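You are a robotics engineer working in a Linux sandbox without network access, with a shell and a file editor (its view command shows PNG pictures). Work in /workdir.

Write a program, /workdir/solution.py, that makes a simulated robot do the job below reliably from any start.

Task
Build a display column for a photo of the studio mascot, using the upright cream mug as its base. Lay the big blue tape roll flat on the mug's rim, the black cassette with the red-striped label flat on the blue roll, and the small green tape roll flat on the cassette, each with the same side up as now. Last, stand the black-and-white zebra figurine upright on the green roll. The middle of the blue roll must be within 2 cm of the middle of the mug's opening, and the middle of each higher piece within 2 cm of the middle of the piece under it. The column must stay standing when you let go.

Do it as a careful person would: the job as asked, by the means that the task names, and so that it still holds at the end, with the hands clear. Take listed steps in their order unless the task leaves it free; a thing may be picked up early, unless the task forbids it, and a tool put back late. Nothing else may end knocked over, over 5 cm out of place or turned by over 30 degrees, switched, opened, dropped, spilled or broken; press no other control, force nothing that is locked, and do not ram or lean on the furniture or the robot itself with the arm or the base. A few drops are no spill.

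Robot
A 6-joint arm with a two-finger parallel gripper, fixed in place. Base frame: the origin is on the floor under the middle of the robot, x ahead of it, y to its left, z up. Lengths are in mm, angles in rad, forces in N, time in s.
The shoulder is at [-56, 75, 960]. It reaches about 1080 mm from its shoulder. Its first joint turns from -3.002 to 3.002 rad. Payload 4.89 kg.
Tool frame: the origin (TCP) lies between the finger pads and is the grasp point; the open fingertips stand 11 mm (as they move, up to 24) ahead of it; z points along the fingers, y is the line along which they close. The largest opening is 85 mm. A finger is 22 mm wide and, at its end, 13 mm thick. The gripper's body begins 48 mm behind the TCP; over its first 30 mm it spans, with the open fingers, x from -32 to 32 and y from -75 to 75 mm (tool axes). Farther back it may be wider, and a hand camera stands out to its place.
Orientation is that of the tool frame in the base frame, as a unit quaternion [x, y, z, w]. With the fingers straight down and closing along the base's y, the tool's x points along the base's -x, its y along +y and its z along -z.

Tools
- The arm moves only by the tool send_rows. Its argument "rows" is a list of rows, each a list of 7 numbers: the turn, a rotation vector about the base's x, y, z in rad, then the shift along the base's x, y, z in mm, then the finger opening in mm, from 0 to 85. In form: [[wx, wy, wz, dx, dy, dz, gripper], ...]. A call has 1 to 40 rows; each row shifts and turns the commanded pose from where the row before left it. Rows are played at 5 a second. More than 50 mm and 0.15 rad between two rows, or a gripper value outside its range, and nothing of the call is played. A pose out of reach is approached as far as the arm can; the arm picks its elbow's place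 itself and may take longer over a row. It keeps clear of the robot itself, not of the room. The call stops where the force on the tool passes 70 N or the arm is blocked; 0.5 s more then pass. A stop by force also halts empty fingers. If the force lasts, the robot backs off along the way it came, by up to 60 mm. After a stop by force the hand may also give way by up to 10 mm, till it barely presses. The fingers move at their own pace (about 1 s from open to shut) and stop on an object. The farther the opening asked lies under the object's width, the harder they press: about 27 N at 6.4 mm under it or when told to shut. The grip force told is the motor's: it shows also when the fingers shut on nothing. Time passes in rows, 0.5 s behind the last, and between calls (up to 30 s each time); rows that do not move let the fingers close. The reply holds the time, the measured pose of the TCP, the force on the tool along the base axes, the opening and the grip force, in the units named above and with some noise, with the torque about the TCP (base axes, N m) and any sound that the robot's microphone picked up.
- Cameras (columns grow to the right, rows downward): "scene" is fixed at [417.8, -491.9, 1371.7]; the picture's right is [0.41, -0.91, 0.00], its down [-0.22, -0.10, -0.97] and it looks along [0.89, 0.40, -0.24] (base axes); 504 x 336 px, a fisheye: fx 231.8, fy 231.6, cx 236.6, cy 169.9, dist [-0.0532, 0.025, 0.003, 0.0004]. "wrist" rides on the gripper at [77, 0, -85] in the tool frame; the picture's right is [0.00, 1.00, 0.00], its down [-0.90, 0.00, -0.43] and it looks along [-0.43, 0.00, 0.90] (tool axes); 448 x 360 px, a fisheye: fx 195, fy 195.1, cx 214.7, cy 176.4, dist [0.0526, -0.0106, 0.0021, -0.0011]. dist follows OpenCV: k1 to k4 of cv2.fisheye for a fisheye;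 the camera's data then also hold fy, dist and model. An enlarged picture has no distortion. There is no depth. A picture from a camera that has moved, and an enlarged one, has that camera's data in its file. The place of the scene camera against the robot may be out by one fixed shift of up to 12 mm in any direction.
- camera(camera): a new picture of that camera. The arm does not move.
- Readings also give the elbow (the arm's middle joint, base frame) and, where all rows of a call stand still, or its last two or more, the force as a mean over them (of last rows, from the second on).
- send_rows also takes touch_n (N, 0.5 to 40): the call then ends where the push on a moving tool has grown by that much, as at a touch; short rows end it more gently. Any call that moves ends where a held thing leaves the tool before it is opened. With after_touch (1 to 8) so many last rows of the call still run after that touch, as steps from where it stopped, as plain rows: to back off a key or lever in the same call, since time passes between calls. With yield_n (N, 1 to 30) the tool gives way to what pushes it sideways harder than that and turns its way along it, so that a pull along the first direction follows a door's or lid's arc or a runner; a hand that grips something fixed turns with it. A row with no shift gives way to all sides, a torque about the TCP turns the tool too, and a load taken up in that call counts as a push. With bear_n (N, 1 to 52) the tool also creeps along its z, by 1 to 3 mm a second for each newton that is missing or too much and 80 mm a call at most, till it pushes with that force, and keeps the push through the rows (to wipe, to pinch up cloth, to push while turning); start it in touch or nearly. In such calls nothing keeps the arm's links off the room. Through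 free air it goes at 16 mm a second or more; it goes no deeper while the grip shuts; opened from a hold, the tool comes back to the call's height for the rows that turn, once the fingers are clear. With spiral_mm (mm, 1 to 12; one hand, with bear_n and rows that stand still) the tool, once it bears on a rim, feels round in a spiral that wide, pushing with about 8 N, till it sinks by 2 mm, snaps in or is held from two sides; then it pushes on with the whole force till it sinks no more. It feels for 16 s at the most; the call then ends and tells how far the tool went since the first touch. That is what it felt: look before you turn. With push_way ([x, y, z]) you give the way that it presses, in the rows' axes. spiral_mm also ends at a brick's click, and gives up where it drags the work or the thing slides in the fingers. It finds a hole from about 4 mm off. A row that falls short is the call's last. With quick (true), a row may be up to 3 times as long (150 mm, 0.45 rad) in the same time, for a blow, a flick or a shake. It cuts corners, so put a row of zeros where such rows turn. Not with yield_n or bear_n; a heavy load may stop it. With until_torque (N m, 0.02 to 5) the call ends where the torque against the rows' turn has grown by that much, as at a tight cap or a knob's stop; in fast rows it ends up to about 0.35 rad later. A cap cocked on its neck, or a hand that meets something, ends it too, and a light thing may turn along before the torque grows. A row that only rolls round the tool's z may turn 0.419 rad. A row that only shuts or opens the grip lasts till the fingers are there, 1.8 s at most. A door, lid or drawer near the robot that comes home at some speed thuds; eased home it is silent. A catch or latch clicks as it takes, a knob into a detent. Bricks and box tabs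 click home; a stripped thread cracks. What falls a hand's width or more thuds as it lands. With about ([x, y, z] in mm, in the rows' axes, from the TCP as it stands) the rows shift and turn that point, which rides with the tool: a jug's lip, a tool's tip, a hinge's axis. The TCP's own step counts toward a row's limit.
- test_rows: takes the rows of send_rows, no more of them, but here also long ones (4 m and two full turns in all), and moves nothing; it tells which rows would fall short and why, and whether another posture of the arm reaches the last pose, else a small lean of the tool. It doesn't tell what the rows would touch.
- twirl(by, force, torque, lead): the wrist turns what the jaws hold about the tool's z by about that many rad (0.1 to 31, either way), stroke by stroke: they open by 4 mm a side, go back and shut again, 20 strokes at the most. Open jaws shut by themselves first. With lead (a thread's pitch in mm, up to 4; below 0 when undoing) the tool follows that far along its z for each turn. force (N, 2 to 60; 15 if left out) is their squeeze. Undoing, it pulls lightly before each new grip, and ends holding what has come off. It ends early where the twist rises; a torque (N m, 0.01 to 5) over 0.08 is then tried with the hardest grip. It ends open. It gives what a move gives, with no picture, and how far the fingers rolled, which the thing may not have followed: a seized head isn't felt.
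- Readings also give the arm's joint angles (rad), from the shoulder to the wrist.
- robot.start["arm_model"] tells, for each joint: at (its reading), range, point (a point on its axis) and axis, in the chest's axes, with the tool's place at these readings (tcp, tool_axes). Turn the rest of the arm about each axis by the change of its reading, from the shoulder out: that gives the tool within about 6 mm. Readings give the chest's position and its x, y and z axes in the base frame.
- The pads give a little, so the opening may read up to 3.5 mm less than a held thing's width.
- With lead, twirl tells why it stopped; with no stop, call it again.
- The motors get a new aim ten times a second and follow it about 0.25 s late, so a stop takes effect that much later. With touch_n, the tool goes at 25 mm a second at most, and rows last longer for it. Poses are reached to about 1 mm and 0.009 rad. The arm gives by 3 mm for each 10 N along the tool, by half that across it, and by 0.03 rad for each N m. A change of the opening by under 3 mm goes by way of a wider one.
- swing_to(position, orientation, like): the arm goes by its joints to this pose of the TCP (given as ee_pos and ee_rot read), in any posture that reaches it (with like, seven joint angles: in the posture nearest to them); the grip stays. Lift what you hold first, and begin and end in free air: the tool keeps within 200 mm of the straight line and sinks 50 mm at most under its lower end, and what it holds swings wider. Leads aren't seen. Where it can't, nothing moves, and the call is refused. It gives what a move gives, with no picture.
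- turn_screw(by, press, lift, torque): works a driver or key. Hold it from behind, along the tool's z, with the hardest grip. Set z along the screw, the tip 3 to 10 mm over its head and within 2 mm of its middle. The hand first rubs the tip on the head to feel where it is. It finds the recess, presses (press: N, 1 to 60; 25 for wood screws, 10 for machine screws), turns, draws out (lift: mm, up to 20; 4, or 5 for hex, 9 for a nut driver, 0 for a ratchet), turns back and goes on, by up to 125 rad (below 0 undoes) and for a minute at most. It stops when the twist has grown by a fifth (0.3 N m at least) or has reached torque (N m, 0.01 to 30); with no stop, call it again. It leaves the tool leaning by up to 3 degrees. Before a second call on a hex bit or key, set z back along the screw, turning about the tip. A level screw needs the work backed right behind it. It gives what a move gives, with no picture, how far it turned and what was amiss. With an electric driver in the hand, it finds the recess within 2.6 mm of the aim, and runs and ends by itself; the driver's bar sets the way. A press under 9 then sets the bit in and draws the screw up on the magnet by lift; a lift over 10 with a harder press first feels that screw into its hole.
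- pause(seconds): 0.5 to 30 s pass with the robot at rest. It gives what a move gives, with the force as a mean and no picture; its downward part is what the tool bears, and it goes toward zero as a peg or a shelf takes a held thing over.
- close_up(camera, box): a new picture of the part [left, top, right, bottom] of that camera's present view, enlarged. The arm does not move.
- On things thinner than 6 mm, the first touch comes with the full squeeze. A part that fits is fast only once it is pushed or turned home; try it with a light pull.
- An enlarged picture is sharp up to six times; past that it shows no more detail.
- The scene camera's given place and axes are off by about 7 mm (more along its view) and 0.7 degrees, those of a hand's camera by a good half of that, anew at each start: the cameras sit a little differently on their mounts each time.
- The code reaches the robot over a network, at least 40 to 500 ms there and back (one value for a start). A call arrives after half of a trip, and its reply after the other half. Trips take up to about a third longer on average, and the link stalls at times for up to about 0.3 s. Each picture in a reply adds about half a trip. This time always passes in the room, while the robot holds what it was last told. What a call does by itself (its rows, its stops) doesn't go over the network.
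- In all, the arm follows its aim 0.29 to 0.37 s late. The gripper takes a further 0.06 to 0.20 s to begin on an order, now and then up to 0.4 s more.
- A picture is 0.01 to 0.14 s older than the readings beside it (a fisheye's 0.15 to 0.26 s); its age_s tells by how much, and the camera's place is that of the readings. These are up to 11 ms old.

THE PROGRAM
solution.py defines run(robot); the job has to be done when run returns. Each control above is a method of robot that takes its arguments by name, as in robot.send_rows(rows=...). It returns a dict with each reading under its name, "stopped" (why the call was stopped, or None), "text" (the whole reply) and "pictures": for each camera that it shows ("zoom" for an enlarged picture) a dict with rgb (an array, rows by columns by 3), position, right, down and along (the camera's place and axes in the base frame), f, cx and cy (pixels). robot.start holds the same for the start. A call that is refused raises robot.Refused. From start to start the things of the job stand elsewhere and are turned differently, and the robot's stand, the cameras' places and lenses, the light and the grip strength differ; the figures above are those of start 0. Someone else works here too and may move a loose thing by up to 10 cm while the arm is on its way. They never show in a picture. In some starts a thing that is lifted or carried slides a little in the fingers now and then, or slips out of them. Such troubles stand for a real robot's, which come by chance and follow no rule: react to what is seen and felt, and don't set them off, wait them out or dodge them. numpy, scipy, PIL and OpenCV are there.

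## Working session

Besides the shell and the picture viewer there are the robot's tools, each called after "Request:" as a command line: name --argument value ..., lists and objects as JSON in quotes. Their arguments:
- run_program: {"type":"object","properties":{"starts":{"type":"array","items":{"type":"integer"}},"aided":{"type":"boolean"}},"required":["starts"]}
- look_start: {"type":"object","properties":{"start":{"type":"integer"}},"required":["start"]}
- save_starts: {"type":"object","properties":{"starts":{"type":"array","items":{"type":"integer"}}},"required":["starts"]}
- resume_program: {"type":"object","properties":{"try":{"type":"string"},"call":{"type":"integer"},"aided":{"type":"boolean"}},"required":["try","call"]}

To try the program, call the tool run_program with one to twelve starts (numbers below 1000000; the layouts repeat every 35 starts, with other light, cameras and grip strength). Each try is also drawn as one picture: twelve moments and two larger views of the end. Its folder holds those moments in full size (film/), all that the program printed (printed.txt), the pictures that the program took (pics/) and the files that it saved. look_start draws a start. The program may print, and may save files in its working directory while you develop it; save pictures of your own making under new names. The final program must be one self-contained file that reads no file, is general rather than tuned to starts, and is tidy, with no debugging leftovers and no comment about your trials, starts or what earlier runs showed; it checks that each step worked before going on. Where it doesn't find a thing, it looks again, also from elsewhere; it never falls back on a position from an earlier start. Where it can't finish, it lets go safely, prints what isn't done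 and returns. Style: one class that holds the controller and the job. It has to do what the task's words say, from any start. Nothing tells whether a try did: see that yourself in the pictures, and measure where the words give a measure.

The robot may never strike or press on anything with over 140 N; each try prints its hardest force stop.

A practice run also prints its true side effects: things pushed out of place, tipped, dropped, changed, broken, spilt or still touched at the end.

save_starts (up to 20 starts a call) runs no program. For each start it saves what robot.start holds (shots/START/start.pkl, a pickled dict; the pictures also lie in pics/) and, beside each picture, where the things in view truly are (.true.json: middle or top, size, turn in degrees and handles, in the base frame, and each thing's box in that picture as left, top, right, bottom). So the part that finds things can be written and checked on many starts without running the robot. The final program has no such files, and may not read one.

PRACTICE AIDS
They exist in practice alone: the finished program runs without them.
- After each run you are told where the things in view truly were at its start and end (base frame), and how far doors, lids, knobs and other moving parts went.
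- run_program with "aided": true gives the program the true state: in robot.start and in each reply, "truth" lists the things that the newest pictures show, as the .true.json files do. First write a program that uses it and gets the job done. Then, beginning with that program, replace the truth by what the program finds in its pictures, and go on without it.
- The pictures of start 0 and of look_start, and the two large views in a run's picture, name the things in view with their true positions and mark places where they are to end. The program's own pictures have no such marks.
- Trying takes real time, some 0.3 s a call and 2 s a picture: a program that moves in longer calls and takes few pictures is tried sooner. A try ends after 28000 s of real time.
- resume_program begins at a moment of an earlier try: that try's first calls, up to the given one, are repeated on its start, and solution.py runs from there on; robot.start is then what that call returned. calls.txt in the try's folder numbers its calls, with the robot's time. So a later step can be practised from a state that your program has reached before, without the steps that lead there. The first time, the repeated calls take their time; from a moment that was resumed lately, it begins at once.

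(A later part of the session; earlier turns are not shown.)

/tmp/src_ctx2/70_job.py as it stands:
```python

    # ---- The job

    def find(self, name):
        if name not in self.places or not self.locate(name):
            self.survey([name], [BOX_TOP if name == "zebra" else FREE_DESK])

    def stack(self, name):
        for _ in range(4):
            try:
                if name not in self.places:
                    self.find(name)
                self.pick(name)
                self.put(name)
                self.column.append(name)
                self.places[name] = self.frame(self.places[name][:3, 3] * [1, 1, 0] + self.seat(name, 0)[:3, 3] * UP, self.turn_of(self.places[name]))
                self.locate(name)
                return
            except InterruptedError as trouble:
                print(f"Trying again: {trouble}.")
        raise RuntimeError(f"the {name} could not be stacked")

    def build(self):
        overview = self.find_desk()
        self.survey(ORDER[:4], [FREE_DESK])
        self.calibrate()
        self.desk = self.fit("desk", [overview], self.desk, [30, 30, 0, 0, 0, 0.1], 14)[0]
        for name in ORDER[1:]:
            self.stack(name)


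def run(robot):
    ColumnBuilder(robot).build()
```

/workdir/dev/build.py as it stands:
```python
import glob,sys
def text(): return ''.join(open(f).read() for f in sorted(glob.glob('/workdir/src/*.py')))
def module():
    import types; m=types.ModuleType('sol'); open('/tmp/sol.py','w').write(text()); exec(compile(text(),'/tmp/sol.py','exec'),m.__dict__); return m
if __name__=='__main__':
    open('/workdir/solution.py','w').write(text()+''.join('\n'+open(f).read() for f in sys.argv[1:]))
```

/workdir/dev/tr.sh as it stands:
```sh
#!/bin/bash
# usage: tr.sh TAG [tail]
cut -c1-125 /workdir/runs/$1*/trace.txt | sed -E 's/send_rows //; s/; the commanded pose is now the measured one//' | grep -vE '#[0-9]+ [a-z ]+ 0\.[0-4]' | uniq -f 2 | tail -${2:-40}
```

```bash
cd /workdir; cat src/55_looking.py src/70_job.py
```

```text
    # ---- Looking

    def glare(self, target, eyes):
        """How strongly the lamp shines back from a level face at the target into each eye, from 0 to 1."""
        mirrored = (target - self.apply(self.desk, LAMP)) * [1, 1, -1]
        rays = eyes - target
        angle = np.arccos(rays @ mirrored / np.linalg.norm(rays, axis=-1) / np.linalg.norm(mirrored))
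        return np.clip(1.5 - angle / 0.35, 0, 1)

    def view(self, name, points, distances, earlier, slants=(0, 0.2, 0.4)):
        """Takes the camera to where it sees the points well, and otherwise than from the earlier tool poses.
        A slant is the angle between the fingers and the line of sight. What the hand holds stays level."""
        target, tall = points.mean(0), name == "zebra" or np.ptp(points[:, 2]) > 50
        if self.held:
            headings, slants, distances = self.grid(np.arange(24) * np.pi / 12, [-0.1], np.add(distances, 40)).T
            poses = self.frame(0 * UP, headings) @ np.linalg.inv(self.held[1])
        else:
            tilts = (0, 0.3, 0.6, 0.95) if tall else (0, 0.3, 0.6)
            headings, tilts, slants, distances = self.grid(np.arange(18) * np.pi / 9, tilts, slants, distances).T
            poses = self.hand_pose(0 * UP, headings, tilts)
        rays = np.cos(slants)[:, None] * poses[:, :3, 2] - np.sin(slants)[:, None] * poses[:, :3, 0]
        eyes = target - distances[:, None] * rays
        poses[:, :3, 3] = eyes - poses[:, :3, :3] @ self.mount[:3, 3]
        steep = 0.9 if tall else 0.1
        costs = np.abs(np.arccos(np.clip(-rays[:, 2], -1, 1)) - steep) + 1.5 * self.glare(target, eyes) + distances / 400
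        for pose in earlier:
            costs += 1.5 * np.maximum(poses[:, :3, 1] @ pose[:3, 1], 0) ** 2
        numbers, costs = self.rank(poses[:, None], costs, least=14)
        some = points[::len(points) // 12 + 1]
        costs = costs[:60] + [3 * self.hidden(eye, some, (name, "desk"), False).mean() for eye in eyes[numbers[:60]]]
        arrived = self.go_to_any(poses[numbers[costs.argsort()]]) is not None
        earlier.append(self.tool())
        return arrived

    def around(self, pose, reach, step, turns):
        """A pose shifted over a level square grid and turned about the vertical."""
        steps = np.arange(-(reach // step), reach // step + 1) * step
        x, y, turn = self.grid(steps, steps, turns).T
        return self.frame(pose[:3, 3] + np.stack([x, y, 0 * x], -1), turn) @ self.shifted(pose, -pose[:3, 3])

    def turns(self, name, reach=np.pi):
        """The turns at which to look for a thing, up to reach either way."""
        step = TURN_STEP.get(name, 9)
        return np.arange(-(reach // step), reach // step + 1) * step

    def is_good(self, name, fit):
        pose, share, count = fit
        least_share, least_count = GOOD_FIT[name]
        plain = name == "cassette" and pose[2, 2] < 0.5
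        return share > least_share - 0.12 * self.is_askew(pose) and count > least_count / (1 + plain)

    def sight(self, name, picture, poses, span, freedom, tries=3):
        """Searches for a thing at the poses, and returns a good fit if there is one. The cassette is taken
        to show its plain side only if its label is not seen."""
        sides = [np.eye(4), *UPTURNED] if name == "cassette" else [np.eye(4)]
        line_of_sight = (poses.mean(0) - self.eye(picture))[:3, 3]
        for side in sorted(sides, key=lambda side: line_of_sight @ (poses[0] @ side)[:3, 2] > 0):
            fit = self.search(name, picture, poses @ side, span, freedom, tries)
            if self.is_good(name, fit):
                return fit
        return None

    def observe(self, name, reach=14, freedom=ON_TABLE):
        """Measures a thing from where the hand is, if it lies within reach of where it is thought to be.
        Returns the picture in which it was found."""
        pose = self.places[name]
        picture = self.look_closely(self.apply(pose, self.outline(name, reach)))
        if reach < 30:
            fit = self.sight(name, picture, self.around(pose, reach, 2, self.turns(name, 0.3)), 2, freedom)
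        else:
            poses = self.around(self.landing(name, pose), reach, 3.5, self.turns(name))
            fit = self.sight(name, picture, poses, 3, freedom)
        if fit is None:
            return None
        self.places[name] = fit[0]
        return picture

    def spots(self, area):
        """A close grid of points on an area of the furniture, but for where other furniture stands."""
        xs, ys, height = area
        spots = self.apply(self.desk, self.grid(np.arange(*xs, 4), np.arange(*ys, 4), [height]))
        return spots[self.gap((spots + 25 * UP)[:, None], 0, self.obstacles(ORDER), 20) > 15]

    def scan(self, names, spots):
        """Looks for things at all the spots from where the hand is, a patch at a time.
        Returns the names and the good fits, best first."""
        found, local = [], self.apply(np.linalg.inv(self.desk), spots)
        patches = np.unique((local - local.min(0) + 1) // 240, axis=0, return_inverse=True)[1].ravel()
        for patch in range(patches.max() + 1):
            some = local[patches == patch]
            corners = self.apply(self.desk, self.grid(*zip(some.min(0) - [45, 45, 0], some.max(0) + [45, 45, 90])))
            picture = self.look_closely(corners)
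            for name in names:
                poses = self.desk @ self.frame(some[:, None], self.turns(name)).reshape(-1, 4, 4)
                found.append((name, self.sight(name, picture, poses, 3, ON_TABLE, tries=2)))
        return sorted([item for item in found if item[1]], key=lambda item: -self.merit(item[1]))

    def survey(self, names, areas):
        """Yields the names and fits of the things seen to rest on the areas, from one side after another."""
        earlier = []
        for area in areas * 3:
            spots = self.spots(area)
            if self.view(names[0], spots[::97], (380, 460, 650), earlier, (0.2, 0.35)):
                yield from self.scan(names, spots)

    def covered(self, spots):
        """For each spot on the desk: 1 if something paler than the wood is seen on it, -1 if not, 0 if it is hidden."""
        picture = self.look()
        image = np.dstack([np.log(picture["colour"]) @ np.float32(PALE), picture["clear"] * (picture["rgb"].max(2) < 240)])
        pale, clear = self.sample(image, self.project(picture, spots[:, None] + 5 * UP))[:, 0].T
        seen = (clear > 0.99) & ~self.hidden(self.eye(picture)[:3, 3], spots + 5 * UP, ["desk"])
        return seen * np.sign(pale - np.median(pale[seen] if seen.any() else 0) - 0.55)

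    def rummage(self, name):
        """Goes to whatever else lies on the desk, and yields the fits of a piece that has fallen there askew."""
        spots, earlier, votes = self.spots(FREE_DESK), [], []
        for _ in range(4):
            self.view(name, spots[::97], (380, 460), earlier, (0.2, 0.35))
            votes.append(self.covered(spots))
        spots = spots[(np.min(votes, 0) == 0) & (np.max(votes, 0) == 1) | (np.sum(votes, 0) > 1)]
        for _ in range(3):
            distances = np.linalg.norm(spots[:, None] - spots[::7], axis=-1)
            if np.sum(distances < 50, 0).max(initial=0) < 20:
                return
            distances = distances[:, np.sum(distances < 50, 0).argmax()]
            heap, spots, pictures, earlier = spots[distances < 50], spots[distances > 80], [], []
            for _ in range(3):
                self.view(name, heap + 15 * UP, (220, 270, 340), earlier)
                pictures.append(self.look_closely(heap.mean(0) + self.grid((-75, 75), (-75, 75), (0, 50))))
            fit = self.sight_askew(name, pictures, heap)
            if self.is_good(name, fit):
                yield name, fit

    def locate(self, name, views=3):
        """Goes where a thing is well seen and measures it; looks farther afield if it has been moved."""
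        earlier = []
        for _ in range(views):
            self.view(name, self.apply(self.places[name], self.outline(name, levels=(1,))), (170, 210, 260, 340), earlier)
            if self.observe(name):
                return True
            if self.observe(name, 130):
                return self.locate(name, views - 1)
        return False

    def guesses(self, name):
        """Yields places where a thing may be, the likeliest first. Each is made when the one before was wrong."""
        if name in self.places:
            yield self.places[name]
        areas = [BOX_TOP, BOX_TOP, SHELF_TOP, FREE_DESK] if name == "zebra" else [FREE_DESK]
        yield from (fit[0] for _, fit in self.survey([name], areas))
        if name != "mug":
            yield from (fit[0] for _, fit in self.rummage(name))
            yield self.seat(name, 0)

    def find(self, name):
        """Measures a thing where it was last seen, or else searches for it."""
        for self.places[name] in self.guesses(name):
            if self.locate(name):
                return
            del self.places[name]
        raise RuntimeError(f"the {name} was not found")

    def find_things(self):
        """Notes where the things on the desk are, so that the hand keeps clear of them."""
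        missing = ORDER[:4]
        for name, (pose, share, _) in self.survey(missing, [FREE_DESK]):
            taken = any(np.linalg.norm((pose - other)[:3, 3]) < 45 for other in self.places.values())
            if name in missing and (share > 0.8 or not taken):
                self.places[name] = pose
                missing.remove(name)
            if not missing:
                return
        if ORDER[0] in missing or ORDER[1] in missing:
            raise RuntimeError(f"the {missing[0]} was not found")

    def find_desk(self):
        """Draws the hand back and looks round for the blue roll, then for the desk under it."""
        picture = self.prepare(self.robot.start["pictures"]["wrist"])
        towards = self.tool()[:3, 3] - self.base
        for aside in (0, 0, 0.5, -0.5, 1, -1, 1.6, -1.6, 0):
            roll, share, count = self.sight_roll(picture)
            if share > 0.45 and count > 25:
                towards, aside = roll[:3, 3] - self.base, aside / 4
            heading = np.clip(np.arctan2(towards[1], towards[0]) + aside, -1.8, 1.8)
            goal = self.inverse(self.lookout(heading))[0]
            self.send(self.forward(self.joint_line(self.joints(), goal, 36))[0], settle=3)
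            picture = self.look()
            roll, share, count = self.sight_roll(picture)
            if share > 0.45 and count > 25:
                desk, share, count = self.sight_desk(picture, roll[:3, 3])
                if share > 0.6 and count > 34:
                    self.desk = desk
                    return picture
        raise RuntimeError("the desk with the blue roll was not found")

    def calibrate(self):
        """Finds the camera's true seat from views of the blue roll, near and far and from several sides."""
        name, pictures, earlier = "blue roll", [], []
        views = [((330, 380), (0, 0.1)), ((150, 180), (0.4, 0.5)), ((300, 350), (0.4, 0.5)), ((170, 210), (0, 0.1))]
        for distances, slants in views * 3:
            before = self.places[name]
            self.view(name, self.apply(before, self.outline(name, levels=(1,))), distances, earlier[-3:], slants)
            earlier.append(self.tool())
            picture = self.observe(name, 26, LOOSE)
            if picture:
                pictures.append(picture)
                self.places[name] = self.frame([*self.places[name][:2, 3], DESK_TOP])
            else:
                self.places.clear()
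                self.find_things()
            if len(pictures) >= 4:
                self.mount_error = np.zeros(6)
                self.places[name] = self.fit(name, pictures[-4:], self.places[name], ON_TABLE, 14, calibrate=True)[0]
                pose, share, _ = self.fit(name, pictures[-4:], self.places[name], ON_TABLE, calibrate=True)
                if share > 0.8:
                    self.places[name] = pose
                    return
                self.mount_error = np.zeros(6)
        raise RuntimeError("the hand camera's seat could not be measured")

    # ---- The job

    def off_seat(self, name):
        """How far a piece is from where and how it belongs on the column."""
        place = self.places[name]
        return self.apart(name, place, self.seat(name, self.turn_of(place)))

    def column_stayed(self):
        """Whether the column is seen, from where the hand is, to stand where it was last measured."""
        for name in reversed(self.column):
            before = self.places[name]
            picture = self.look_closely(self.apply(before, self.outline(name, 14)))
            place, share, count = self.fit(name, [picture], before, ON_TABLE)
            if share > 0.6 and count > 11:
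                return self.apart(name, before, place) < 6
        return False

    def check_column(self):
        """Goes and measures the column, from its top down to the first piece that has not moved, and strikes off
        the pieces that are out of place. Returns whether all that was stacked is still there."""
        stacked = self.column[1:]
        for name in reversed(stacked):
            before = self.places[name]
            if not self.locate(name):
                del self.places[name]
            elif self.apart(name, before, self.places[name]) < 3:
                break
            elif name == stacked[0]:
                self.places["mug"] = self.shifted(self.places["mug"], (self.places[name] - before)[:3, 3] * [1, 1, 0])
        self.column[1:] = itertools.takewhile(lambda name: name in self.places and self.off_seat(name) < 14, stacked)
        if len(self.column) == 1:
            self.find("mug")
        return self.column[1:] == stacked

    def stack(self, name):
        """Gets the next piece onto the column, from wherever it is."""
        if self.held and self.held[0] != name:
            self.set_aside()
        if not self.held:
            self.find(name)
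            if self.off_seat(name) > TOLERANCE[name]:
                self.pick(name)
        if self.held:
            if name == "cassette" and self.held[1][2, 2] > 0:
                self.turn_over()
            self.put()
            self.find(name)
        if self.off_seat(name) > TOLERANCE[name]:
            raise InterruptedError(f"the {name} is {self.off_seat(name):.0f} mm off its seat")
        self.column.append(name)

    def build(self):
        overview = self.find_desk()
        self.find_things()
        self.calibrate()
        self.desk = self.fit("desk", [overview], self.desk, [30, 30, 0, 0, 0, 0.1], 14)[0]
        self.stack_all()

    def stack_all(self):
        """Stacks piece after piece. After any trouble it looks at the column and goes on from what it sees."""
        for _ in range(14):
            try:
                self.check_column()
                for name in ORDER[len(self.column):]:
                    self.stack(name)
                if self.check_column():
                    return
            except InterruptedError as trouble:
                print(f"Trying again: {trouble}.")
        raise RuntimeError("too many things went wrong")

    def stand_clear(self):
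        """Puts down what the hand may still hold and draws it back."""
        if self.held:
            self.set_aside()
        if self.desk is not None:
            heading = self.turn_of(self.desk)
            self.go_to_any([self.lookout(heading + aside) for aside in (0, 0.4, -0.4)])

    def work(self):
        for step in (self.build, self.stand_clear):
            try:
                step()
            except (RuntimeError, InterruptedError, self.robot.Refused) as trouble:
                print(f"Stopped: {trouble}.")
        missing = ORDER[len(self.column):]
        print(f"Not done: {', '.join(missing)} not on the column." if missing else "The column stands.")


def run(robot):
    ColumnBuilder(robot).work()
```

```bash
cd /workdir; cat src/60_handling.py; cat dev/x_log.py
```

```text
    # ---- Picking up and putting down

    def grasps(self, name):
        """Groups of ways to hold a piece: the width between the pads, tool poses in the piece's frame, their costs."""
        def pinch(width, point, heading, tilt, depth):
            poses = self.hand_pose(point, heading, tilt)
            return self.shifted(poses, (depth - self.tip_length(width))[:, None] * poses[:, :3, 2])

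        if name == "zebra":
            heading, tilt, depth = self.grid((0, np.pi), np.arange(0, 0.7, 0.15), [11]).T
            yield 34, pinch(34, [0, 0, 50], heading, tilt, depth), tilt + heading / 3
            heading, tilt, depth = self.grid(np.radians(np.arange(-125, 126, 5)), (1.13, 1.25), (12, 9, 6, 4)).T
            neck = np.outer(1.5 + depth * np.cos(tilt) + 11 * np.sin(tilt), UP)
            under_nose = np.maximum(np.abs(heading) - 1.2, 0) * (1 + 2 * np.cos(tilt))
            yield 44, pinch(44, neck, heading, tilt, depth), np.abs(np.abs(heading) - 1.2) + under_nose + 20 / depth
            return
        all_round = np.arange(36) * np.pi / 18
        width, lowest, choices = {
            "blue roll": (19, 4, (all_round, (0, 0.12), [0], (-47.3, 47.3))),
            "cassette": (64, 1.8, ((0, np.pi), np.arange(-0.3, 0.91, 0.1), (-24, -12, 0, 12, 24), [0])),
            "green roll": (62, 1.8, (all_round, np.arange(0, 0.91, 0.1), [0], [0])),
        }[name]
        heading, tilt, ahead, aside = self.grid(*choices).T
        tips = np.stack([ahead + 10 * np.sin(tilt), aside, lowest + 11 * np.abs(np.sin(tilt))], -1)
        tips = self.apply(self.frame(0 * UP, heading), tips[:, None])[:, 0]
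        poses = pinch(width, tips, heading, tilt, 0 * tilt)
        if self.is_upturned(name, self.places[name]):
            yield width, UPTURNED[0] @ poses, np.abs(tilt - 0.7) + 2.5 * ((tilt < 0.55) | (ahead > -20))
        else:
            yield width, poses, 1.2 * np.abs(tilt) + np.abs(ahead) / 15

    def backed(self, poses, *lengths):
        """For each tool pose, those that lie the lengths back along the fingers."""
        return poses[..., None, :, :] @ self.frame(-np.outer(lengths, UP))

    def withdrawn(self, poses, *lengths):
        """Like backed, but a flat hand draws back almost level, so that it does not lift what overhangs the fingers."""
        back = -poses[..., None, :3, 2].copy()
        back[..., 2] *= np.where(back[..., 2] < 0.55, 0.25, 1)
        return self.shifted(self.backed(poses, *np.zeros(len(lengths))), np.reshape(lengths, (-1, 1)) * back)

    def above(self, name, poses):
        """Where a piece waits before it is lowered: higher up, and a little farther from the shelf."""
        return self.shifted(poses, self.desk[:3, :3] @ [-12, 0, HOVER[name]])

    def beneath(self, height):
        """The furniture and the things that reach no higher than a height."""
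        tops = {name: box[-1] for name, box in FURNITURE.items()}
        tops.update({name: self.span(name, pose)[1] for name, pose in self.places.items()})
        return [name for name, top in tops.items() if top < height + 3]

    def plan_grasp(self, name):
        """The grasps that are open as things stand, best first: cost, grasp, width and the opening to come with."""
        place, plans = self.places[name], []
        under = [] if self.is_askew(place) else self.beneath(self.span(name, place)[0])
        for (width, grasps, costs), spare in itertools.product(self.grasps(name), (24, 12)):
            ways = np.concatenate([self.backed(place @ grasps, 65), self.withdrawn(place @ grasps, 46, 23, 0)], 1)
            ways = np.concatenate([ways, self.shifted(ways[:, ::3], 12 * UP)], 1)
            costs = costs + self.glare(place[:3, 3], (ways[:, 0] @ self.mount)[:, :3, 3]) + 30 / spare
            opening = min(width + spare, 85)
            numbers, costs = self.rank(ways, costs, opening, (name, *under))
            plans += [(cost, grasps[number], width, opening) for number, cost in zip(numbers, costs)]
        plans.sort(key=lambda plan: plan[0])
        if plans and not self.is_upturned(name, place):
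            plans = sorted(self.with_putting(name, plans[:200]), key=lambda plan: plan[0])
        return plans

    def with_putting(self, name, plans):
        """Adds to the plans' costs how tight it will be to set the piece on the column with their grasps."""
        seats = self.seat(name, np.arange(12) * np.pi / 6)
        tools = (seats @ np.array([plan[1] for plan in plans])[:, None]).reshape(-1, 4, 4)
        numbers, costs = self.rank_puts(name, tools, plans[0][2], seats[0, 2, 3])
        tightness = np.full(len(plans), 6.0)
        np.minimum.at(tightness, numbers // len(seats), costs - costs.min(initial=6))
        return [(cost + more, *rest) for (cost, *rest), more in zip(plans, tightness)]

    def clearings(self, name):
        """Shifts that take a piece along the desk to where there is room to grip it, best first."""
        rim = self.apply(self.places[name], self.outline(name, levels=(0,)))
        middle, others = rim.mean(0), self.obstacles((name, "desk"))
        spots = self.apply(self.desk, self.grid(np.arange(70, 280, 20), np.arange(-600, -60, 20), [middle[2]]))
        paths = np.concatenate([rim + share * (spots - middle)[:, None] for share in np.linspace(0, 1, 20)], 1)
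        free = self.gap(paths, 0, others, 9) > self.gap(rim[None], 0, others, 5)[0] - 1
        room = self.gap(spots[:, None] + np.outer((0, 80, 160), UP), 0, others, self.radius(name) + 60)
        costs = 0.12 * np.linalg.norm(spots - middle, axis=1) - room
        return (spots - middle)[free][costs[free].argsort()]

    def hooks(self, name):
        """Tool poses at which the shut fingertips hook into a roll or bear on the cassette's face, and their costs."""
        place, parts = self.places[name], self.hand_parts(0)
        if name == "cassette":
            spots, depth, tilts = self.grid((-32, 0, 32), (-12, 12), [4.4]), 0, np.arange(0, 61, 5)
        else:
            spots, depth, tilts = np.array([[0, 0, HEIGHT[name] / 2]]), 5, np.arange(4, 69, 4)
        spots = self.apply(place, spots) + (HEIGHT[name] / 2 / max(abs(place[2, 2]), 0.5) - depth) * UP
        heading, tilt, spin = self.grid(np.arange(24) * np.pi / 12, np.radians(tilts), np.arange(16) * np.pi / 8).T
        hooks = self.hand_pose(0 * UP, heading, tilt) @ self.frame(0 * UP, spin)
        tips = self.apply(hooks, [[0, 0, self.tip_length(0) - 4]])[:, 0]
        tips[:, 2] = self.apply(hooks, np.concatenate(parts[:4]))[..., 2].min(1)
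        hooks = self.shifted(hooks, self.random.choice(spots, len(hooks)) - tips)
        beside = self.gap(self.apply(hooks, np.concatenate(parts[4:10])[::3]), 0, self.prisms(SOLIDS[name], place), 5)
        costs = 0.5 * tilt + 0.2 * (5 - beside) + self.random.uniform(0, 0.2, len(hooks))
        return hooks[beside > -1], costs[beside > -1]

    def plan_pull(self, name):
        """Ways to draw a piece out, best first, and the wrist's posture for them."""
        hooks, costs = self.hooks(name)
        back = -hooks[:, :3, 2]
        back[back[:, 2] < 0.9] *= [1.2, 1.2, 0.15]
        entries = np.stack([self.shifted(hooks, far * back + 8 * UP) for far in (60, 30, 3)] + [hooks], 1)

        @functools.cache
        def enterable(least, posture):
            return self.rank(entries, costs, 0, (name, "desk"), least, posture)[0][:400]

        for shift, (least, posture) in itertools.product(self.clearings(name)[:32:4], ((10, 1), (4, -1), (4, 1))):
            numbers = enterable(least, posture)
            steps = [self.shifted(hooks[numbers], step) for step in (shift / 3, shift * 2 / 3, shift, shift + 15 * UP)]
            ways = np.concatenate([entries[numbers], np.stack(steps, 1)], 1)
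            best = self.rank(ways, costs[numbers], 0, (name, "desk"), least, posture)[0]
            if len(best):
                return ways[best], posture
        return entries[:0], 1

    def pull_out(self, name):
        """Draws a piece out of a place where it cannot be gripped well. Returns whether there was a way to."""
        before = self.places[name]
        ways, posture = self.plan_pull(name)
        self.set_grip(0)
        number = self.go_to_any(ways[:, 0], posture)
        if number is None:
            return False
        if not self.observe(name) or self.apart(name, before, self.places[name]) > 8:
            raise InterruptedError(f"the {name} was not where it had been seen")
        entry, *inward, hook, _, _, end, _ = self.shifted(ways[number], (self.places[name] - before)[:3, 3])
        if any(self.slide(pose, step=4, touch_n=4) for pose in inward):
            self.send([*self.line(self.tool(), inward[0], 4), *self.line(inward[0], entry, 4)])
            raise InterruptedError(f"the hand met something on its way to the {name}")
        if name == "cassette":
            self.slide(self.shifted(hook, -4 * UP), step=0.6, touch_n=2.5)
            self.slide(self.shifted(self.tool(), (end - hook)[:3, 3]), step=4, bear_n=4, push_way=[0, 0, -1])
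        else:
            self.slide(hook, step=1.5, touch_n=2.5)
            self.slide(self.shifted(self.tool(), (end - hook)[:3, 3]), step=4, touch_n=8)
        self.places[name] = self.landing(name, self.shifted(self.places[name], (self.tool() - hook)[:3, 3] * [1, 1, 0]))
        self.slide(self.shifted(self.tool(), 12 * UP), step=4, touch_n=8)
        return True

    def approach(self, name):
        """Brings the open fingers up to a piece. Returns the grasp and the width for which they stand ready."""
        for attempt in range(5):
            before, plans = self.places[name], self.plan_grasp(name)
            awkward = not plans or attempt == 0 and (self.is_askew(before) or name != "cassette" and plans[0][0] > 4)
            low = name != "zebra" and abs(before[2, 2]) > 0.6 and self.span(name, before)[0] < DESK_TOP + 8
            if awkward and low and self.pull_out(name):
                self.find(name)
                continue
            number = self.go_to_any([self.backed(before @ plan[1], 65)[0] for plan in plans[:8]])
            if number is None:
                distance = np.linalg.norm(before[:3, 3] - self.base)
                if distance > REACH:
                    raise RuntimeError(f"the {name} is out of the arm's reach, {distance:.0f} mm from the shoulder")
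                raise InterruptedError(f"there is no room to get at the {name}")
            _, grasp, width, opening = plans[number]
            self.set_grip(opening)
            if not self.observe(name):
                self.find(name)
            elif self.apart(name, before, self.places[name]) < 7:
                return grasp, width
        raise InterruptedError(f"the {name} could not be measured from close by")

    def pick(self, name):
        """Grips a piece and lifts it clear."""
        grasp, width = self.approach(name)
        before, entry = self.places[name], self.tool()
        near, ready = self.withdrawn(before @ grasp, 46, 4)
        stopped = self.slide(near, step=8) or self.slide(ready, step=4, touch_n=5)
        if stopped or not self.observe(name) or self.apart(name, before, self.places[name]) > 7 or not self.take(
                name, grasp, width):
            self.send([*self.line(self.tool(), near, 6), *self.line(near, entry, 6)])
            raise InterruptedError(f"the {name} was not between the fingers")

    def take(self, name, grasp, width):
        """Shuts the fingers on a piece that is between them and lifts it. Returns whether they have met it."""
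        opening = self.grip
        self.slide(self.places[name] @ grasp, step=3, exact=True)
        self.set_grip(width + 7)
        self.set_grip(0)
        self.width = self.reading["opening"]
        if abs(self.width - width) > 7:
            self.set_grip(opening)
            return False
        self.held = name, np.linalg.inv(self.tool()) @ self.places.pop(name)
        lifted = self.shifted(self.tool(), 12 * UP)
        self.send([*self.line(self.tool(), lifted, 4), *self.line(lifted, self.backed(lifted, 30)[0], 8)])
        self.check_hold()
        return True

    def check_hold(self):
        """Measures how the piece sits in the fingers now. Returns whether it was seen there."""
        name, offset = self.held
        pose = self.tool() @ offset
        picture = self.look_closely(self.apply(pose, self.outline(name, 12)))
        fit = self.fit(name, [picture], pose, IN_HAND, 3)
        for doubtful, spread in ((0.76 if name == "zebra" else 0.88, SMALL_SLIDE), (0.72, LARGE_SLIDE)):
            if fit[1] < doubtful:
                slides = self.nudge(self.random.normal(0, spread, (int(4000 * spread[0]), 6)))
                slides = slides[slides[:, :3, 3] @ self.tool()[2, :3] < 0.6 * spread[0]]
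                other = self.search(name, picture, self.tool() @ slides @ offset, 2, IN_HAND, tries=6)
                if self.merit(other) > 1.17 * self.merit(fit):
                    fit = self.fit(name, [picture], other[0], IN_HAND, 3)
        pose, share, count = fit
        if share < 0.62 or count < 18:
            return False
        self.held = name, np.linalg.inv(self.tool()) @ pose
        return True

    def rank_puts(self, name, tools, width, height):
        """Ranks tool poses at which to set a piece down at a height: come from above, let go, draw back."""
        ways = np.concatenate([self.above(name, tools)[:, None], self.withdrawn(tools, 0, 30, 60)], 1)
        return self.rank(ways, np.zeros(len(ways)), min(width + 14, 85), (name, *self.beneath(height)))

    def plan_put(self, seats):
        """The numbers of the seats on which the held piece can be set down, best first."""
        name, offset = self.held
        return self.rank_puts(name, seats @ np.linalg.inv(offset), self.width, self.span(name, seats[0])[0])[0]

    def hover(self, seats):
        """Takes the held piece to just above the best of the seats. Returns that seat, if there is room at any."""
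        seats = seats[self.plan_put(seats)]
        number = self.go_to_any(self.above(self.held[0], seats) @ np.linalg.inv(self.held[1]))
        return None if number is None else seats[number]

    def lower(self, seat, leeway):
        """Sets the held piece on a seat by touch and opens the fingers. If it does not rest there within leeway mm,
        lifts it again. Returns whether it has let go."""
        name = self.held[0]
        if not len(self.plan_put(seat[None])):
            return False
        pose = seat @ np.linalg.inv(self.held[1])
        self.slide(self.above(name, pose), step=8)
        touched = (self.slide(self.shifted(pose, 4 * UP), step=4, exact=True, touch_n=3)
                   or self.slide(self.shifted(self.tool(), -(7.5 + leeway) * UP), step=0.6, touch_n=2.5, settle=0))
        self.check_hold()
        rest = self.tool() @ self.held[1]
        miss, lean = (rest - seat)[:3, 3], rest[:2, :3] @ seat[2, :3]
        misses = np.hypot(*miss[:2]), 0.7 * abs(miss[2]), 44 * np.hypot(*lean)
        if not touched or max(misses) > leeway:
            self.slide(self.shifted(self.tool(), HOVER[name] * UP), step=5)
            return False
        self.held, self.places[name] = None, seat
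        self.set_grip(min(self.width + 5, 85))
        self.set_grip(min(self.width + 14, 85))
        return True

    def draw_back(self):
        self.send(self.line(self.tool(), self.withdrawn(self.tool(), 60)[0], 6))

    def seat(self, name, turn):
        """Where a piece belongs on the column, at a turn. The zebra's head is ahead of its foot."""
        under = ORDER[ORDER.index(name) - 1]
        top = self.places[under][:3, 3] + HEIGHT[under] * UP
        return self.frame(top, turn) @ self.frame([-5 * (name == "zebra"), 0, 0])

    def put(self):
        """Sets the held piece on top of the column."""
        name = self.held[0]
        for attempt in range(4):
            if attempt and not self.check_column():
                raise InterruptedError("the column has lost a piece")
            seat = self.hover(self.seat(name, np.arange(36) * np.pi / 18)) if self.check_hold() else None
            if seat is None:
                break
            if (self.column_stayed() or attempt % 2) and self.check_hold() and self.lower(seat, 0.65 * TOLERANCE[name]):
                return self.draw_back()
        self.set_aside()
        raise InterruptedError(f"held like that, the {name} could not be set on the {self.column[-1]}")

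    def free_seats(self, name, room):
        """Level poses on the desk, with so much room around the piece, at up to thirty spots near the hand."""
        radius = self.radius(name)
        spots = self.apply(self.desk, self.grid(np.arange(radius + 14, 230, 20), np.arange(-600, -64, 20), [DESK_TOP]))
        spots = spots[self.gap((spots + 20 * UP)[:, None], 0, self.obstacles(["desk"]), 200) > radius + room]
        far = np.linalg.norm(spots - self.tool()[:3, 3], axis=1) + self.random.uniform(0, 200, len(spots))
        return self.frame(spots[far.argsort()[:30], None], np.arange(12) * np.pi / 6).reshape(-1, 4, 4)

    def set_aside(self):
        """Sets the held piece on a free part of the desk: flat if it can, and else just as it hangs."""
        name = self.held[0]
        for room, leeway in ((55, 10), (35, 10), (15, 10), (15, 45), (5, 45)):
            hanging = self.tool() @ self.held[1]
            if leeway > 10:
                lie = self.shifted(hanging, -hanging[:3, 3] * [1, 1, 0] - self.span(name, hanging)[0] * UP)
            else:
                lie = UPTURNED[0] if self.is_upturned(name, hanging) else np.eye(4)
            seats = self.free_seats(name, room) @ lie
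            seat = self.hover(seats) if len(seats) else None
            if seat is not None:
                self.check_hold()
                if self.lower(seat, leeway):
                    return self.draw_back()
        raise RuntimeError(f"the {name} could not be set down on the desk")

    def turn_over(self):
        """Stands the upturned cassette on its end, swings the fingers over to its top side and takes it again."""
        name, offset = self.held
        below = np.linalg.inv(offset)
        over = np.diag([1, 1, -1, 1]) @ self.shifted(below, -8.7 * UP) @ np.diag([-1, 1, 1, 1])
        end = np.sign(below[0, 2])
        swing = np.array([below, *self.line(below, over, 110)])
        for room in (60, 30, 5) if abs(below[0, 2]) > 0.25 and end * below[0, 3] < -12 else ():
            seats = self.free_seats(name, room) @ self.nudge(np.array([0, 0, 50, 0, end * np.pi / 2, 0]))
            ways = seats[:, None] @ swing
            ways = np.concatenate([self.above(name, ways[:, :1]), ways, self.backed(ways[:, -1], 45)], 1)
            numbers = self.rank(ways, np.zeros(len(ways)), 78, (name, "desk"), 8)[0]
            number = self.go_to_any(ways[numbers, 0])
            if number is not None and self.check_hold() and self.lower(seats[numbers[number]], 6):
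                self.send(self.line(self.tool(), self.places[name] @ over, 12))
                if self.observe(name) and self.take(name, over, self.width):
                    return
                self.draw_back()
                raise InterruptedError(f"the {name} did not stay on its end")
        self.set_aside()
        raise InterruptedError(f"held like that, the {name} could not be turned over")
import pickle,time,traceback
_NAMES={'mug':'mug','masking tape':'blue roll','cassette':'cassette','insulating tape':'green roll','zebra figurine':'zebra'}
def _truepose(t):
    n=_NAMES[t['name']]; a=np.radians(t['yaw']); p=np.array(t['centre'],float); p[2]=t['foot_top_z'][0]
    if n=='mug': p[:2]-=19*np.array([np.cos(a),np.sin(a)])
    if n=='zebra': a+=np.pi; p[:2]-=12.5*np.array([np.cos(a),np.sin(a)])
    return ColumnBuilder.frame(p,a)@(UPTURNED[0] if n=='cassette' and t['tilt']>170 else np.eye(4))
class _Spy:
    def __init__(s,r): s._r=r; s.start=r.start; s.Refused=r.Refused; s.truth={}; s.n=0; s.clock=0; s.notes=[]; s.take(r.start)
    def take(s,x):
        T=x.get('truth') or []
        if isinstance(T,dict): T=T.get('things',[])
        for t in T:
            if t['name'] in _NAMES: s.truth[_NAMES[t['name']]]=t
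        s.clock=x.get('clock',s.clock)
    def __getattr__(s,k):
        def f(**kw):
            x=getattr(s._r,k)(**kw); s.n+=1; s.take(x)
            if x.get('stopped') and 'as much as was asked' not in x['stopped'] or 'out of reach' in x['text'] or 'thud' in x['text'] or 'sound' in x['text']: _say(s,'!!',k,x.get('stopped'),x.get('ee_pos'),x.get('opening'),x.get('wrist_force'),[l[:150] for l in x['text'].split('\n') if any(w in l for w in('reach','thud','sound','hear'))])
            elif x.get('stopped'): _say(s,'  touch',x.get('ee_pos'),x.get('wrist_force'),x.get('ft_torque'))
            if k=='send_rows': s.notes.append((s.n,kw,{a:v for a,v in x.items() if a not in('pictures','truth')}))
            return x
        return f
def _deskerr(b,D,spy):
    t=spy.truth.get('zebra')
    return 'zebra at %s'%np.round((np.linalg.inv(D)@_truepose(t))[:2,3]-[328,-1077],1) if t else ''
def _say(spy,*a):
    with open('trace.txt','a') as f: print(spy.n,round(spy.clock),*a,file=f)
def _instrument(robot):
    spy=_Spy(robot); old=None
    if 'RESUME' in globals(): spy.start,old=pickle.load(open('/workdir/runs/%s/log.pkl'%RESUME[0],'rb'))[:2]; old=old[RESUME[1]]; spy.n=old['call']; spy.truth=old['truth']
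    b=ColumnBuilder(spy); recs=[]
    if old: b.reading=dict(old['reading'],**robot.start); b.places=dict(old['places']); b.held=old['held']; b.column=list(old['column']); b.desk=old['desk']; b.mount_error=old['mount_error']; b.grip=old['grip']; b.width=old['width']
    pass; r1=lambda x:np.round(x,1).tolist()
    def state(): return dict(reading={k:v for k,v in b.reading.items() if k not in('pictures','truth')},places=dict(b.places),held=b.held,column=list(b.column),desk=b.desk,mount_error=b.mount_error.copy(),grip=b.grip,width=b.width,truth=dict(spy.truth),call=spy.n)
    for m in('look','look_closely'):
        def w(*a,_f=getattr(b,m)):
            p=_f(*a); recs.append(dict(state(),pic={k:v for k,v in p.items() if k not in('colour','clear')},fits=[])); return p
        setattr(b,m,w)
    def fitlog(name,r):
        t=spy.truth.get(name); e=''
        if name=='desk': e=_deskerr(b,r[0],spy)
        if t and r[0] is not None: e='err %s tilt %s/%s'%(r1((r[0]-_truepose(t))[:3,3]),r1(np.degrees(np.arccos(np.clip(r[0][2,2],-1,1)))),t['tilt'])
        if recs: recs[-1]['fits'].append((name,r))
        if r[1]>0.5 or not quiet[0]: _say(spy,'  #%d'%(len(recs)-1),name,round(r[1],2),r[2],e)
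    depth=[0]; quiet=[0]
    def scan(*a,_f=b.scan):
        quiet[0]=1; r=_f(*a); quiet[0]=0; return r
    b.scan=scan
    for m in('search','fit','sight_askew'):
        def w(name,*a,_f=getattr(b,m),**k):
            depth[0]+=1; r=_f(name,*a,**k); depth[0]-=1
            if not depth[0]: fitlog(name,r)
            return r
        setattr(b,m,w)
    for m in('pick','put','lower','calibrate','survey','rummage','find_desk','stack','locate','set_aside','turn_over','check_column','column_stayed','hover','pull_out','flip_wrist','stand_clear','check_hold'):
        if not hasattr(b,m): continue
        def w(*a,_f=getattr(b,m),_m=m,**k):
            _m=='check_hold' or _say(spy,_m,*[x for x in a if isinstance(x,str)]); r=_f(*a,**k)
            if _m=='calibrate': _say(spy,' mount',r1(b.mount_error*[1,1,1,57,57,57]))
            if _m=='column_stayed' and not r: _say(spy,' NOT stayed')
            if _m=='check_hold' and not r: _say(spy,'!! hold not seen')
            if _m=='lower': _say(spy,' ok' if r else ' NOT OK',b.reading['wrist_force'],b.reading['opening'])
            if _m=='pick': _say(spy,' held',b.reading['opening'],'tilt',r1(np.degrees(np.arccos(-b.tool()[2,2]))),r1(b.joints()))
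            return r
        setattr(b,m,w)
    return spy,b,recs,state
def run(robot):
    spy,b,recs,state=_instrument(robot)
    try: _main(spy,b) if '_main' in globals() else b.work()
    except Exception: _say(spy,traceback.format_exc()); print(traceback.format_exc()[-300:])
    finally: pickle.dump((spy.start,recs),open('log.pkl','wb')); pickle.dump(spy.notes,open('notes.pkl','wb')); _say(spy,'end cpu',round(time.process_time()))
```

Request:
resume_program --try "027_start7" --call 133 --aided true

```text
start 7: the program ran to its end; ended at 621 s after 164 calls; force stops 0; side effects: none; picture: runs/028_start7/film.png
truly, at the start (base frame, mm): masking tape middle [788.0, -50.0, 812.0], turned -143.0 degrees; mug middle [654.0, -126.0, 847.0], turned 173.0 degrees; cassette middle [900.0, 39.0, 804.0], turned -135.0 degrees; insulating tape middle [836.0, -172.0, 809.0], turned -8.0 degrees; zebra figurine middle [437.0, -741.0, 1056.0], turned -157.0 degrees; controller phones knob middle [588.0, -472.0, 875.0], turned to 0.0 degrees (shut 0.0, open 270.0); controller volume knob middle [549.0, -507.0, 877.0], turned to 100.0 degrees (shut 0.0, open 270.0); space bar middle [482.0, -348.0, 807.0], slid to -0.0 (shut 0.0, open 2.0); alt key middle [532.0, -300.0, 807.0], slid to -0.0 (shut 0.0, open 2.0); wooden shim middle [799.0, -396.0, 973.0], turned -149.0 degrees; j key middle [488.0, -392.0, 810.0], slid to -0.0 (shut 0.0, open 2.0); shift key middle [572.0, -288.0, 809.0], slid to -0.0 (shut 0.0, open 2.0); k key middle [475.0, -405.0, 810.0], slid to -0.0 (shut 0.0, open 2.0); caps key middle [588.0, -298.0, 810.0], slid to -0.0 (shut 0.0, open 2.0); alt key middle [431.0, -396.0, 807.0], slid to -0.0 (shut 0.0, open 2.0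); tab key middle [602.0, -309.0, 812.0], slid to -0.0 (shut 0.0, open 2.0)
truly, at the end (base frame, mm): masking tape middle [672.0, -129.0, 907.0], turned -139.0 degrees; mug middle [654.0, -126.0, 847.0], turned 173.0 degrees; cassette middle [673.0, -129.0, 924.0], turned 60.0 degrees; insulating tape middle [673.0, -130.0, 938.0], turned -11.0 degrees; zebra figurine middle [672.0, -123.0, 991.0], turned -98.0 degrees
truly, parts that move: controller phones knob turns from 0 (shut) to 270 (open) degrees: 0 at the start, 0 to 0 on the way, 0 at the end; controller volume knob turns from 0 (shut) to 270 (open) degrees: 100 at the start, 100 to 100 on the way, 100 at the end; space bar slides from 0 (shut) to 2 (open) mm: -0 at the start, -0 to -0 on the way, -0 at the end; alt key slides from 0 (shut) to 2 (open) mm: -0 at the start, -0 to -0 on the way, -0 at the end; j key slides from 0 (shut) to 2 (open) mm: -0 at the start, -0 to -0 on the way, -0 at the end; shift key slides from 0 (shut) to 2 (open) mm: -0 at the start, -0 to -0 on the way, -0 at the end; k key slides from 0 (shut) to 2 (open) mm: -0 at the start, -0 to -0 on the way, -0 at the end; caps key slides from 0 (shut) to 2 (open) mm: -0 at the start, -0 to -0 on the way, -0 at the end
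Trying again: held like that, the cassette could not be turned over.
The column stands.
```

```bash
cd /workdir/dev; ./tr.sh 028 120
```

```text
133 288 check_column
133 288 locate blue roll
135 294   #0 blue roll 1.0 88 err [0.5, -0.0, -0.0] tilt 0.0/0
135 294 stack cassette
135 294 locate cassette
138 297   #2 cassette 0.68 13 err [-20.3, 240.6, 0.0] tilt 180.0/180
141 306   #4 cassette 0.67 14 err [219.0, 88.9, 0.0] tilt 180.0/180
144 314 survey
146 323   #7 cassette 0.93 26 err [-2.3, -1.3, 0.0] tilt 180.0/180
147 323   #8 cassette 0.58 14 err [22.2, 3.4, 0.0] tilt 180.0/180
147 323   #8 cassette 0.58 14 err [22.1, 3.2, 0.0] tilt 180.0/180
149 323   #10 cassette 0.58 37 err [37.9, -351.3, -8.7] tilt 0.0/180
149 323   #10 cassette 0.91 10 err [93.4, -296.4, 0.0] tilt 180.0/180
149 323   #10 cassette 1.0 11 err [94.1, -296.3, 0.0] tilt 180.0/180
151 323 locate cassette
153 336   #13 cassette 1.0 29 err [-0.3, 0.5, 0.0] tilt 180.0/180
153 336 pick cassette
153 336 pull_out cassette
156 346   #14 cassette 1.0 22 err [-0.4, 0.7, 0.0] tilt 180.0/180
159 357   touch [785.6, -118.0, 835.8] [0.8, -0.3, 1.2] [-0.02, -0.01, -0.01]
162 370 locate cassette
164 373   #15 cassette 1.0 40 err [-0.0, 0.5, 0.0] tilt 180.0/180
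167 379   #16 cassette 1.0 40 err [-0.2, -0.2, 0.0] tilt 180.0/180
170 385   #17 cassette 0.82 33 err [0.6, 1.4, 0.0] tilt 180.0/180
175 393   #18 cassette 1.0 31 err [-0.3, 1.0, -1.4] tilt 179.4/180
175 393  held 64.0 tilt 11.7 [-0.2, 0.9, 1.1, 2.0, 1.4, -1.2]
175 393 turn_over
175 393 set_aside
175 393 hover
177 395   #19 cassette 1.0 31 err [-0.1, 1.0, -0.4] tilt 179.6/179
177 395 lower
182 403   touch [889.3, 29.0, 822.5] [0.5, -0.2, 0.0] [-0.04, -0.03, 0.04]
183 403   #20 cassette 1.0 31 err [0.7, 1.8, -0.6] tilt 179.4/179
185 406  ok [-0.2, -0.2, 0.3] 77.9
186 409 check_column
186 409 locate blue roll
188 412   #21 blue roll 1.0 88 err [-0.1, 0.3, -0.0] tilt 0.0/0
188 412 stack cassette
188 412 locate cassette
190 416   #22 cassette 1.0 40 err [-0.0, 0.5, -0.0] tilt 180.0/179
190 416 pick cassette
193 421   #23 cassette 1.0 40 err [1.0, 1.0, -0.0] tilt 180.0/179
196 427   #24 cassette 0.95 38 err [0.8, 1.3, -0.0] tilt 180.0/179
204 439   #25 cassette 0.93 28 err [1.1, 3.2, -0.3] tilt 179.8/180
204 439  held 63.9 tilt 34.7 [-0.4, 0.8, 1.4, 2.2, 1.0, -1.4]
204 439 turn_over
206 444   #26 cassette 1.0 31 err [-0.4, 2.0, 45.9] tilt 90.4/90
206 444 lower
210 452   touch [849.7, 54.8, 880.7] [0.7, 0.1, 0.8] [0.01, -0.02, 0.01]
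211 452   #27 cassette 0.9 28 err [-0.3, 1.7, 46.3] tilt 90.7/90
213 455  ok [-0.1, 0.2, -0.4] 77.5
216 466   #28 cassette 0.97 120 err [0.2, 5.2, 50.0] tilt 90.0/90
224 478   #29 cassette 0.73 82 err [-0.3, 5.1, 57.7] tilt 87.6/87
224 478   #29 cassette 1.0 113 err [-0.4, 5.5, 50.7] tilt 87.3/87
224 478   #29 cassette 1.0 113 err [-0.4, 5.2, 50.6] tilt 88.0/87
224 478 put
225 478   #30 cassette 1.0 113 err [-0.4, 5.2, 50.7] tilt 88.1/87
225 478 hover
226 487 column_stayed
227 487   #31 blue roll 0.96 26 err [-0.2, -0.2, -0.0] tilt 0.0/0
228 487   #32 cassette 0.97 110 err [-0.7, -0.3, 2.0] tilt 0.1/1
228 487 lower
232 493   touch [692.1, -95.5, 943.7] [0.3, 0.1, -0.9] [0.03, 0.0, 0.03]
233 493   #33 cassette 0.88 100 err [-0.4, 0.1, 1.7] tilt 0.2/1
235 496  ok [-0.5, 0.1, 0.2] 77.3
236 500 locate cassette
238 502   #34 cassette 0.81 101 err [-0.0, -0.4, -0.0] tilt 0.0/0
238 502 stack green roll
238 502 locate green roll
240 506   #35 green roll 1.0 64 err [0.2, 0.5, -0.0] tilt 0.0/0
240 506 pick green roll
243 521   #36 green roll 1.0 64 err [0.8, 0.4, -0.0] tilt 0.0/0
246 526   #37 green roll 1.0 64 err [0.9, 0.6, -0.0] tilt 0.0/0
251 535   #38 green roll 1.0 52 err [1.0, 0.4, 0.7] tilt 0.6/0
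251 535  held 61.4 tilt 0.3 [-0.4, 0.8, 1.1, 1.9, 1.6, 1.0]
251 535 put
252 535   #39 green roll 1.0 52 err [1.0, 0.3, 0.7] tilt 0.7/0
252 535 hover
253 540 column_stayed
254 540   #40 cassette 0.68 23 err [0.7, -0.6, -0.0] tilt 0.0/0
255 540   #41 green roll 1.0 52 err [0.9, 0.1, 1.3] tilt 0.7/1
255 540 lower
259 546   touch [672.6, -129.9, 949.6] [0.5, -0.1, -0.3] [0.03, -0.02, 0.0]
260 546   #42 green roll 1.0 52 err [0.1, 1.1, 0.8] tilt 0.3/1
262 550  ok [-0.3, 0.1, 0.9] 76.1
263 553 locate green roll
265 555   #43 green roll 1.0 64 err [0.0, -0.4, -0.0] tilt 0.0/0
265 555 stack zebra
265 555 survey
267 559   #44 zebra 0.94 127 err [0.3, 1.4, 0.0] tilt 0.0/0
267 559 locate zebra
269 563   #45 zebra 0.96 110 err [1.4, -0.2, 0.0] tilt 0.0/0
269 563 pick zebra
272 575   #46 zebra 0.92 109 err [1.8, -1.1, 0.0] tilt 0.0/0
275 580   #47 zebra 0.93 88 err [4.1, -2.1, 0.0] tilt 0.0/0
280 589   #48 zebra 0.96 54 err [1.8, -0.2, -0.8] tilt 0.6/0
280 589  held 43.4 tilt 64.8 [-1.5, 0.6, 1.7, 3.2, 0.9, -0.4]
280 589 put
281 589   #49 zebra 0.96 53 err [1.0, 0.1, -1.1] tilt 1.1/0
281 589 hover
282 596 column_stayed
283 596   #50 green roll 0.75 30 err [3.0, 0.4, -0.0] tilt 0.0/0
284 596   #51 zebra 0.97 57 err [0.5, 0.6, -0.7] tilt 0.6/0
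284 596 lower
288 604   touch [665.9, -136.5, 970.2] [-0.5, -1.0, -0.1] [-0.02, 0.01, -0.02]
289 604   #52 zebra 0.97 56 err [1.1, 1.2, -1.2] tilt 0.8/0
291 607  ok [-0.1, 0.3, 0.2] 58.0
292 610 locate zebra
294 615   #53 zebra 1.0 131 err [0.4, 1.0, -0.0] tilt 0.0/0
294 615 check_column
294 615 locate zebra
296 617   #54 zebra 1.0 131 err [0.5, 1.0, -0.0] tilt 0.0/0
296 617 stand_clear
297 621 end cpu 74
```

View /workdir/runs/028_start7/film.png

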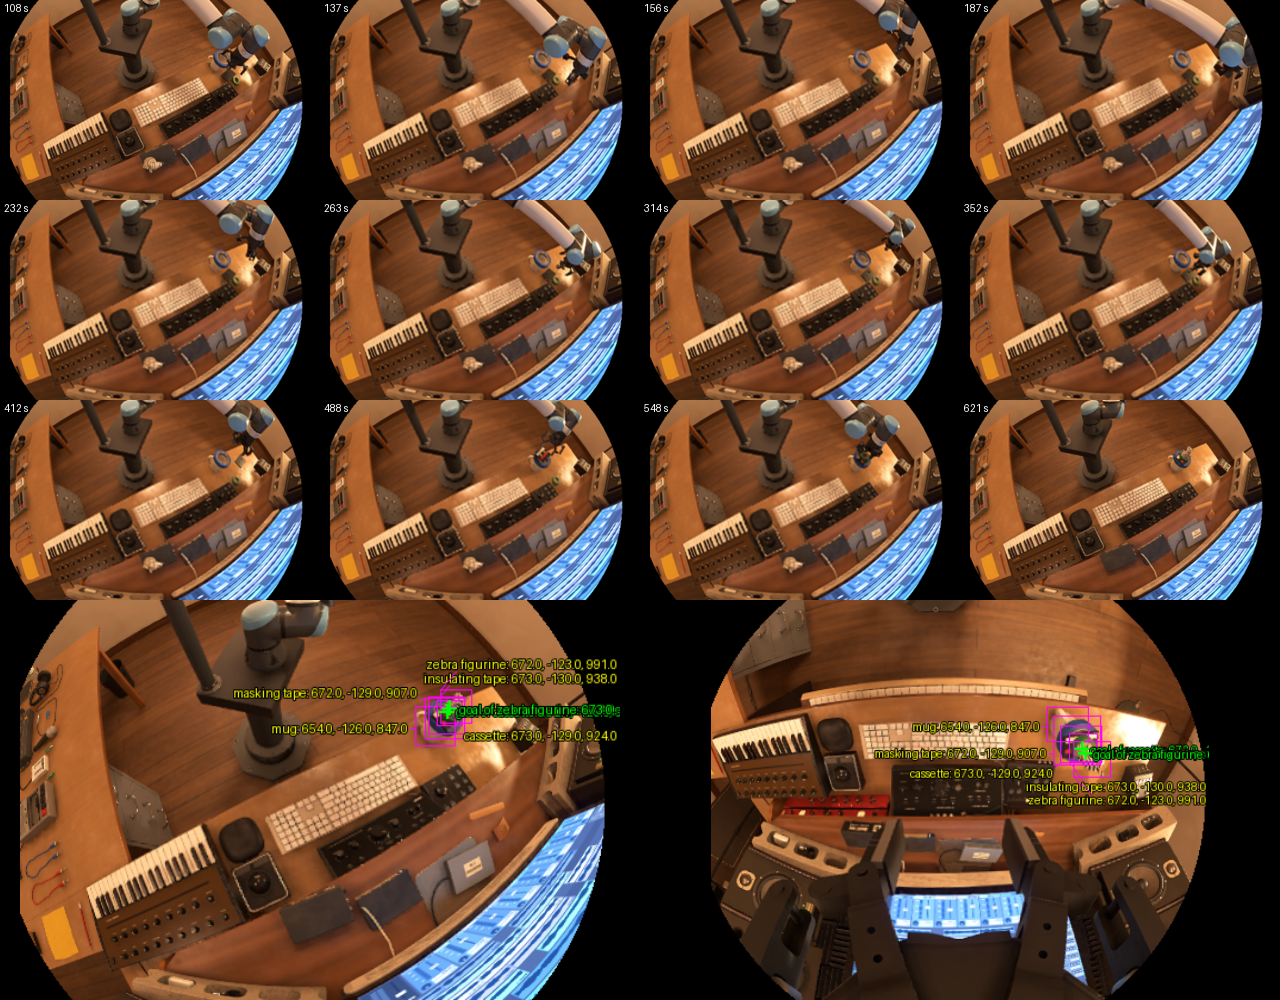

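```bash
cd /workdir/dev; python3 build.py x_log.py; cp -r /workdir/src /tmp/src_ctx7; cat summ.py | head -40
```

```text
import sys,glob,re
for tag in sys.argv[1:]:
  for d in sorted(glob.glob(f'/workdir/runs/{tag}*')):
    try: L=open(d+'/trace.txt').read().split('\n')
    except: print(d,'no trace'); continue
    print('==',d.split('/')[-1],L[-2], '|', ' '.join(open(d+'/printed.txt').read().split('\n'))[-420:])
    last=''; seen={}
    for l in L:
        if ' stack ' in l: last=l.split('stack ')[1]
        if '!!' in l or 'NOT OK' in l or 'set_aside' in l or 'Error' in l or (' survey' in l and last and last!='zebra'): 
            key=last+re.sub(r'[-\d. ,]','',l)[:40]; seen[key]=seen.get(key,0)+1
            if seen[key]<3: print('   ',last,':',re.sub(r'send_rows |; the commanded pose is now the measured one|, approached as far as the arm can','',l)[:150])
```

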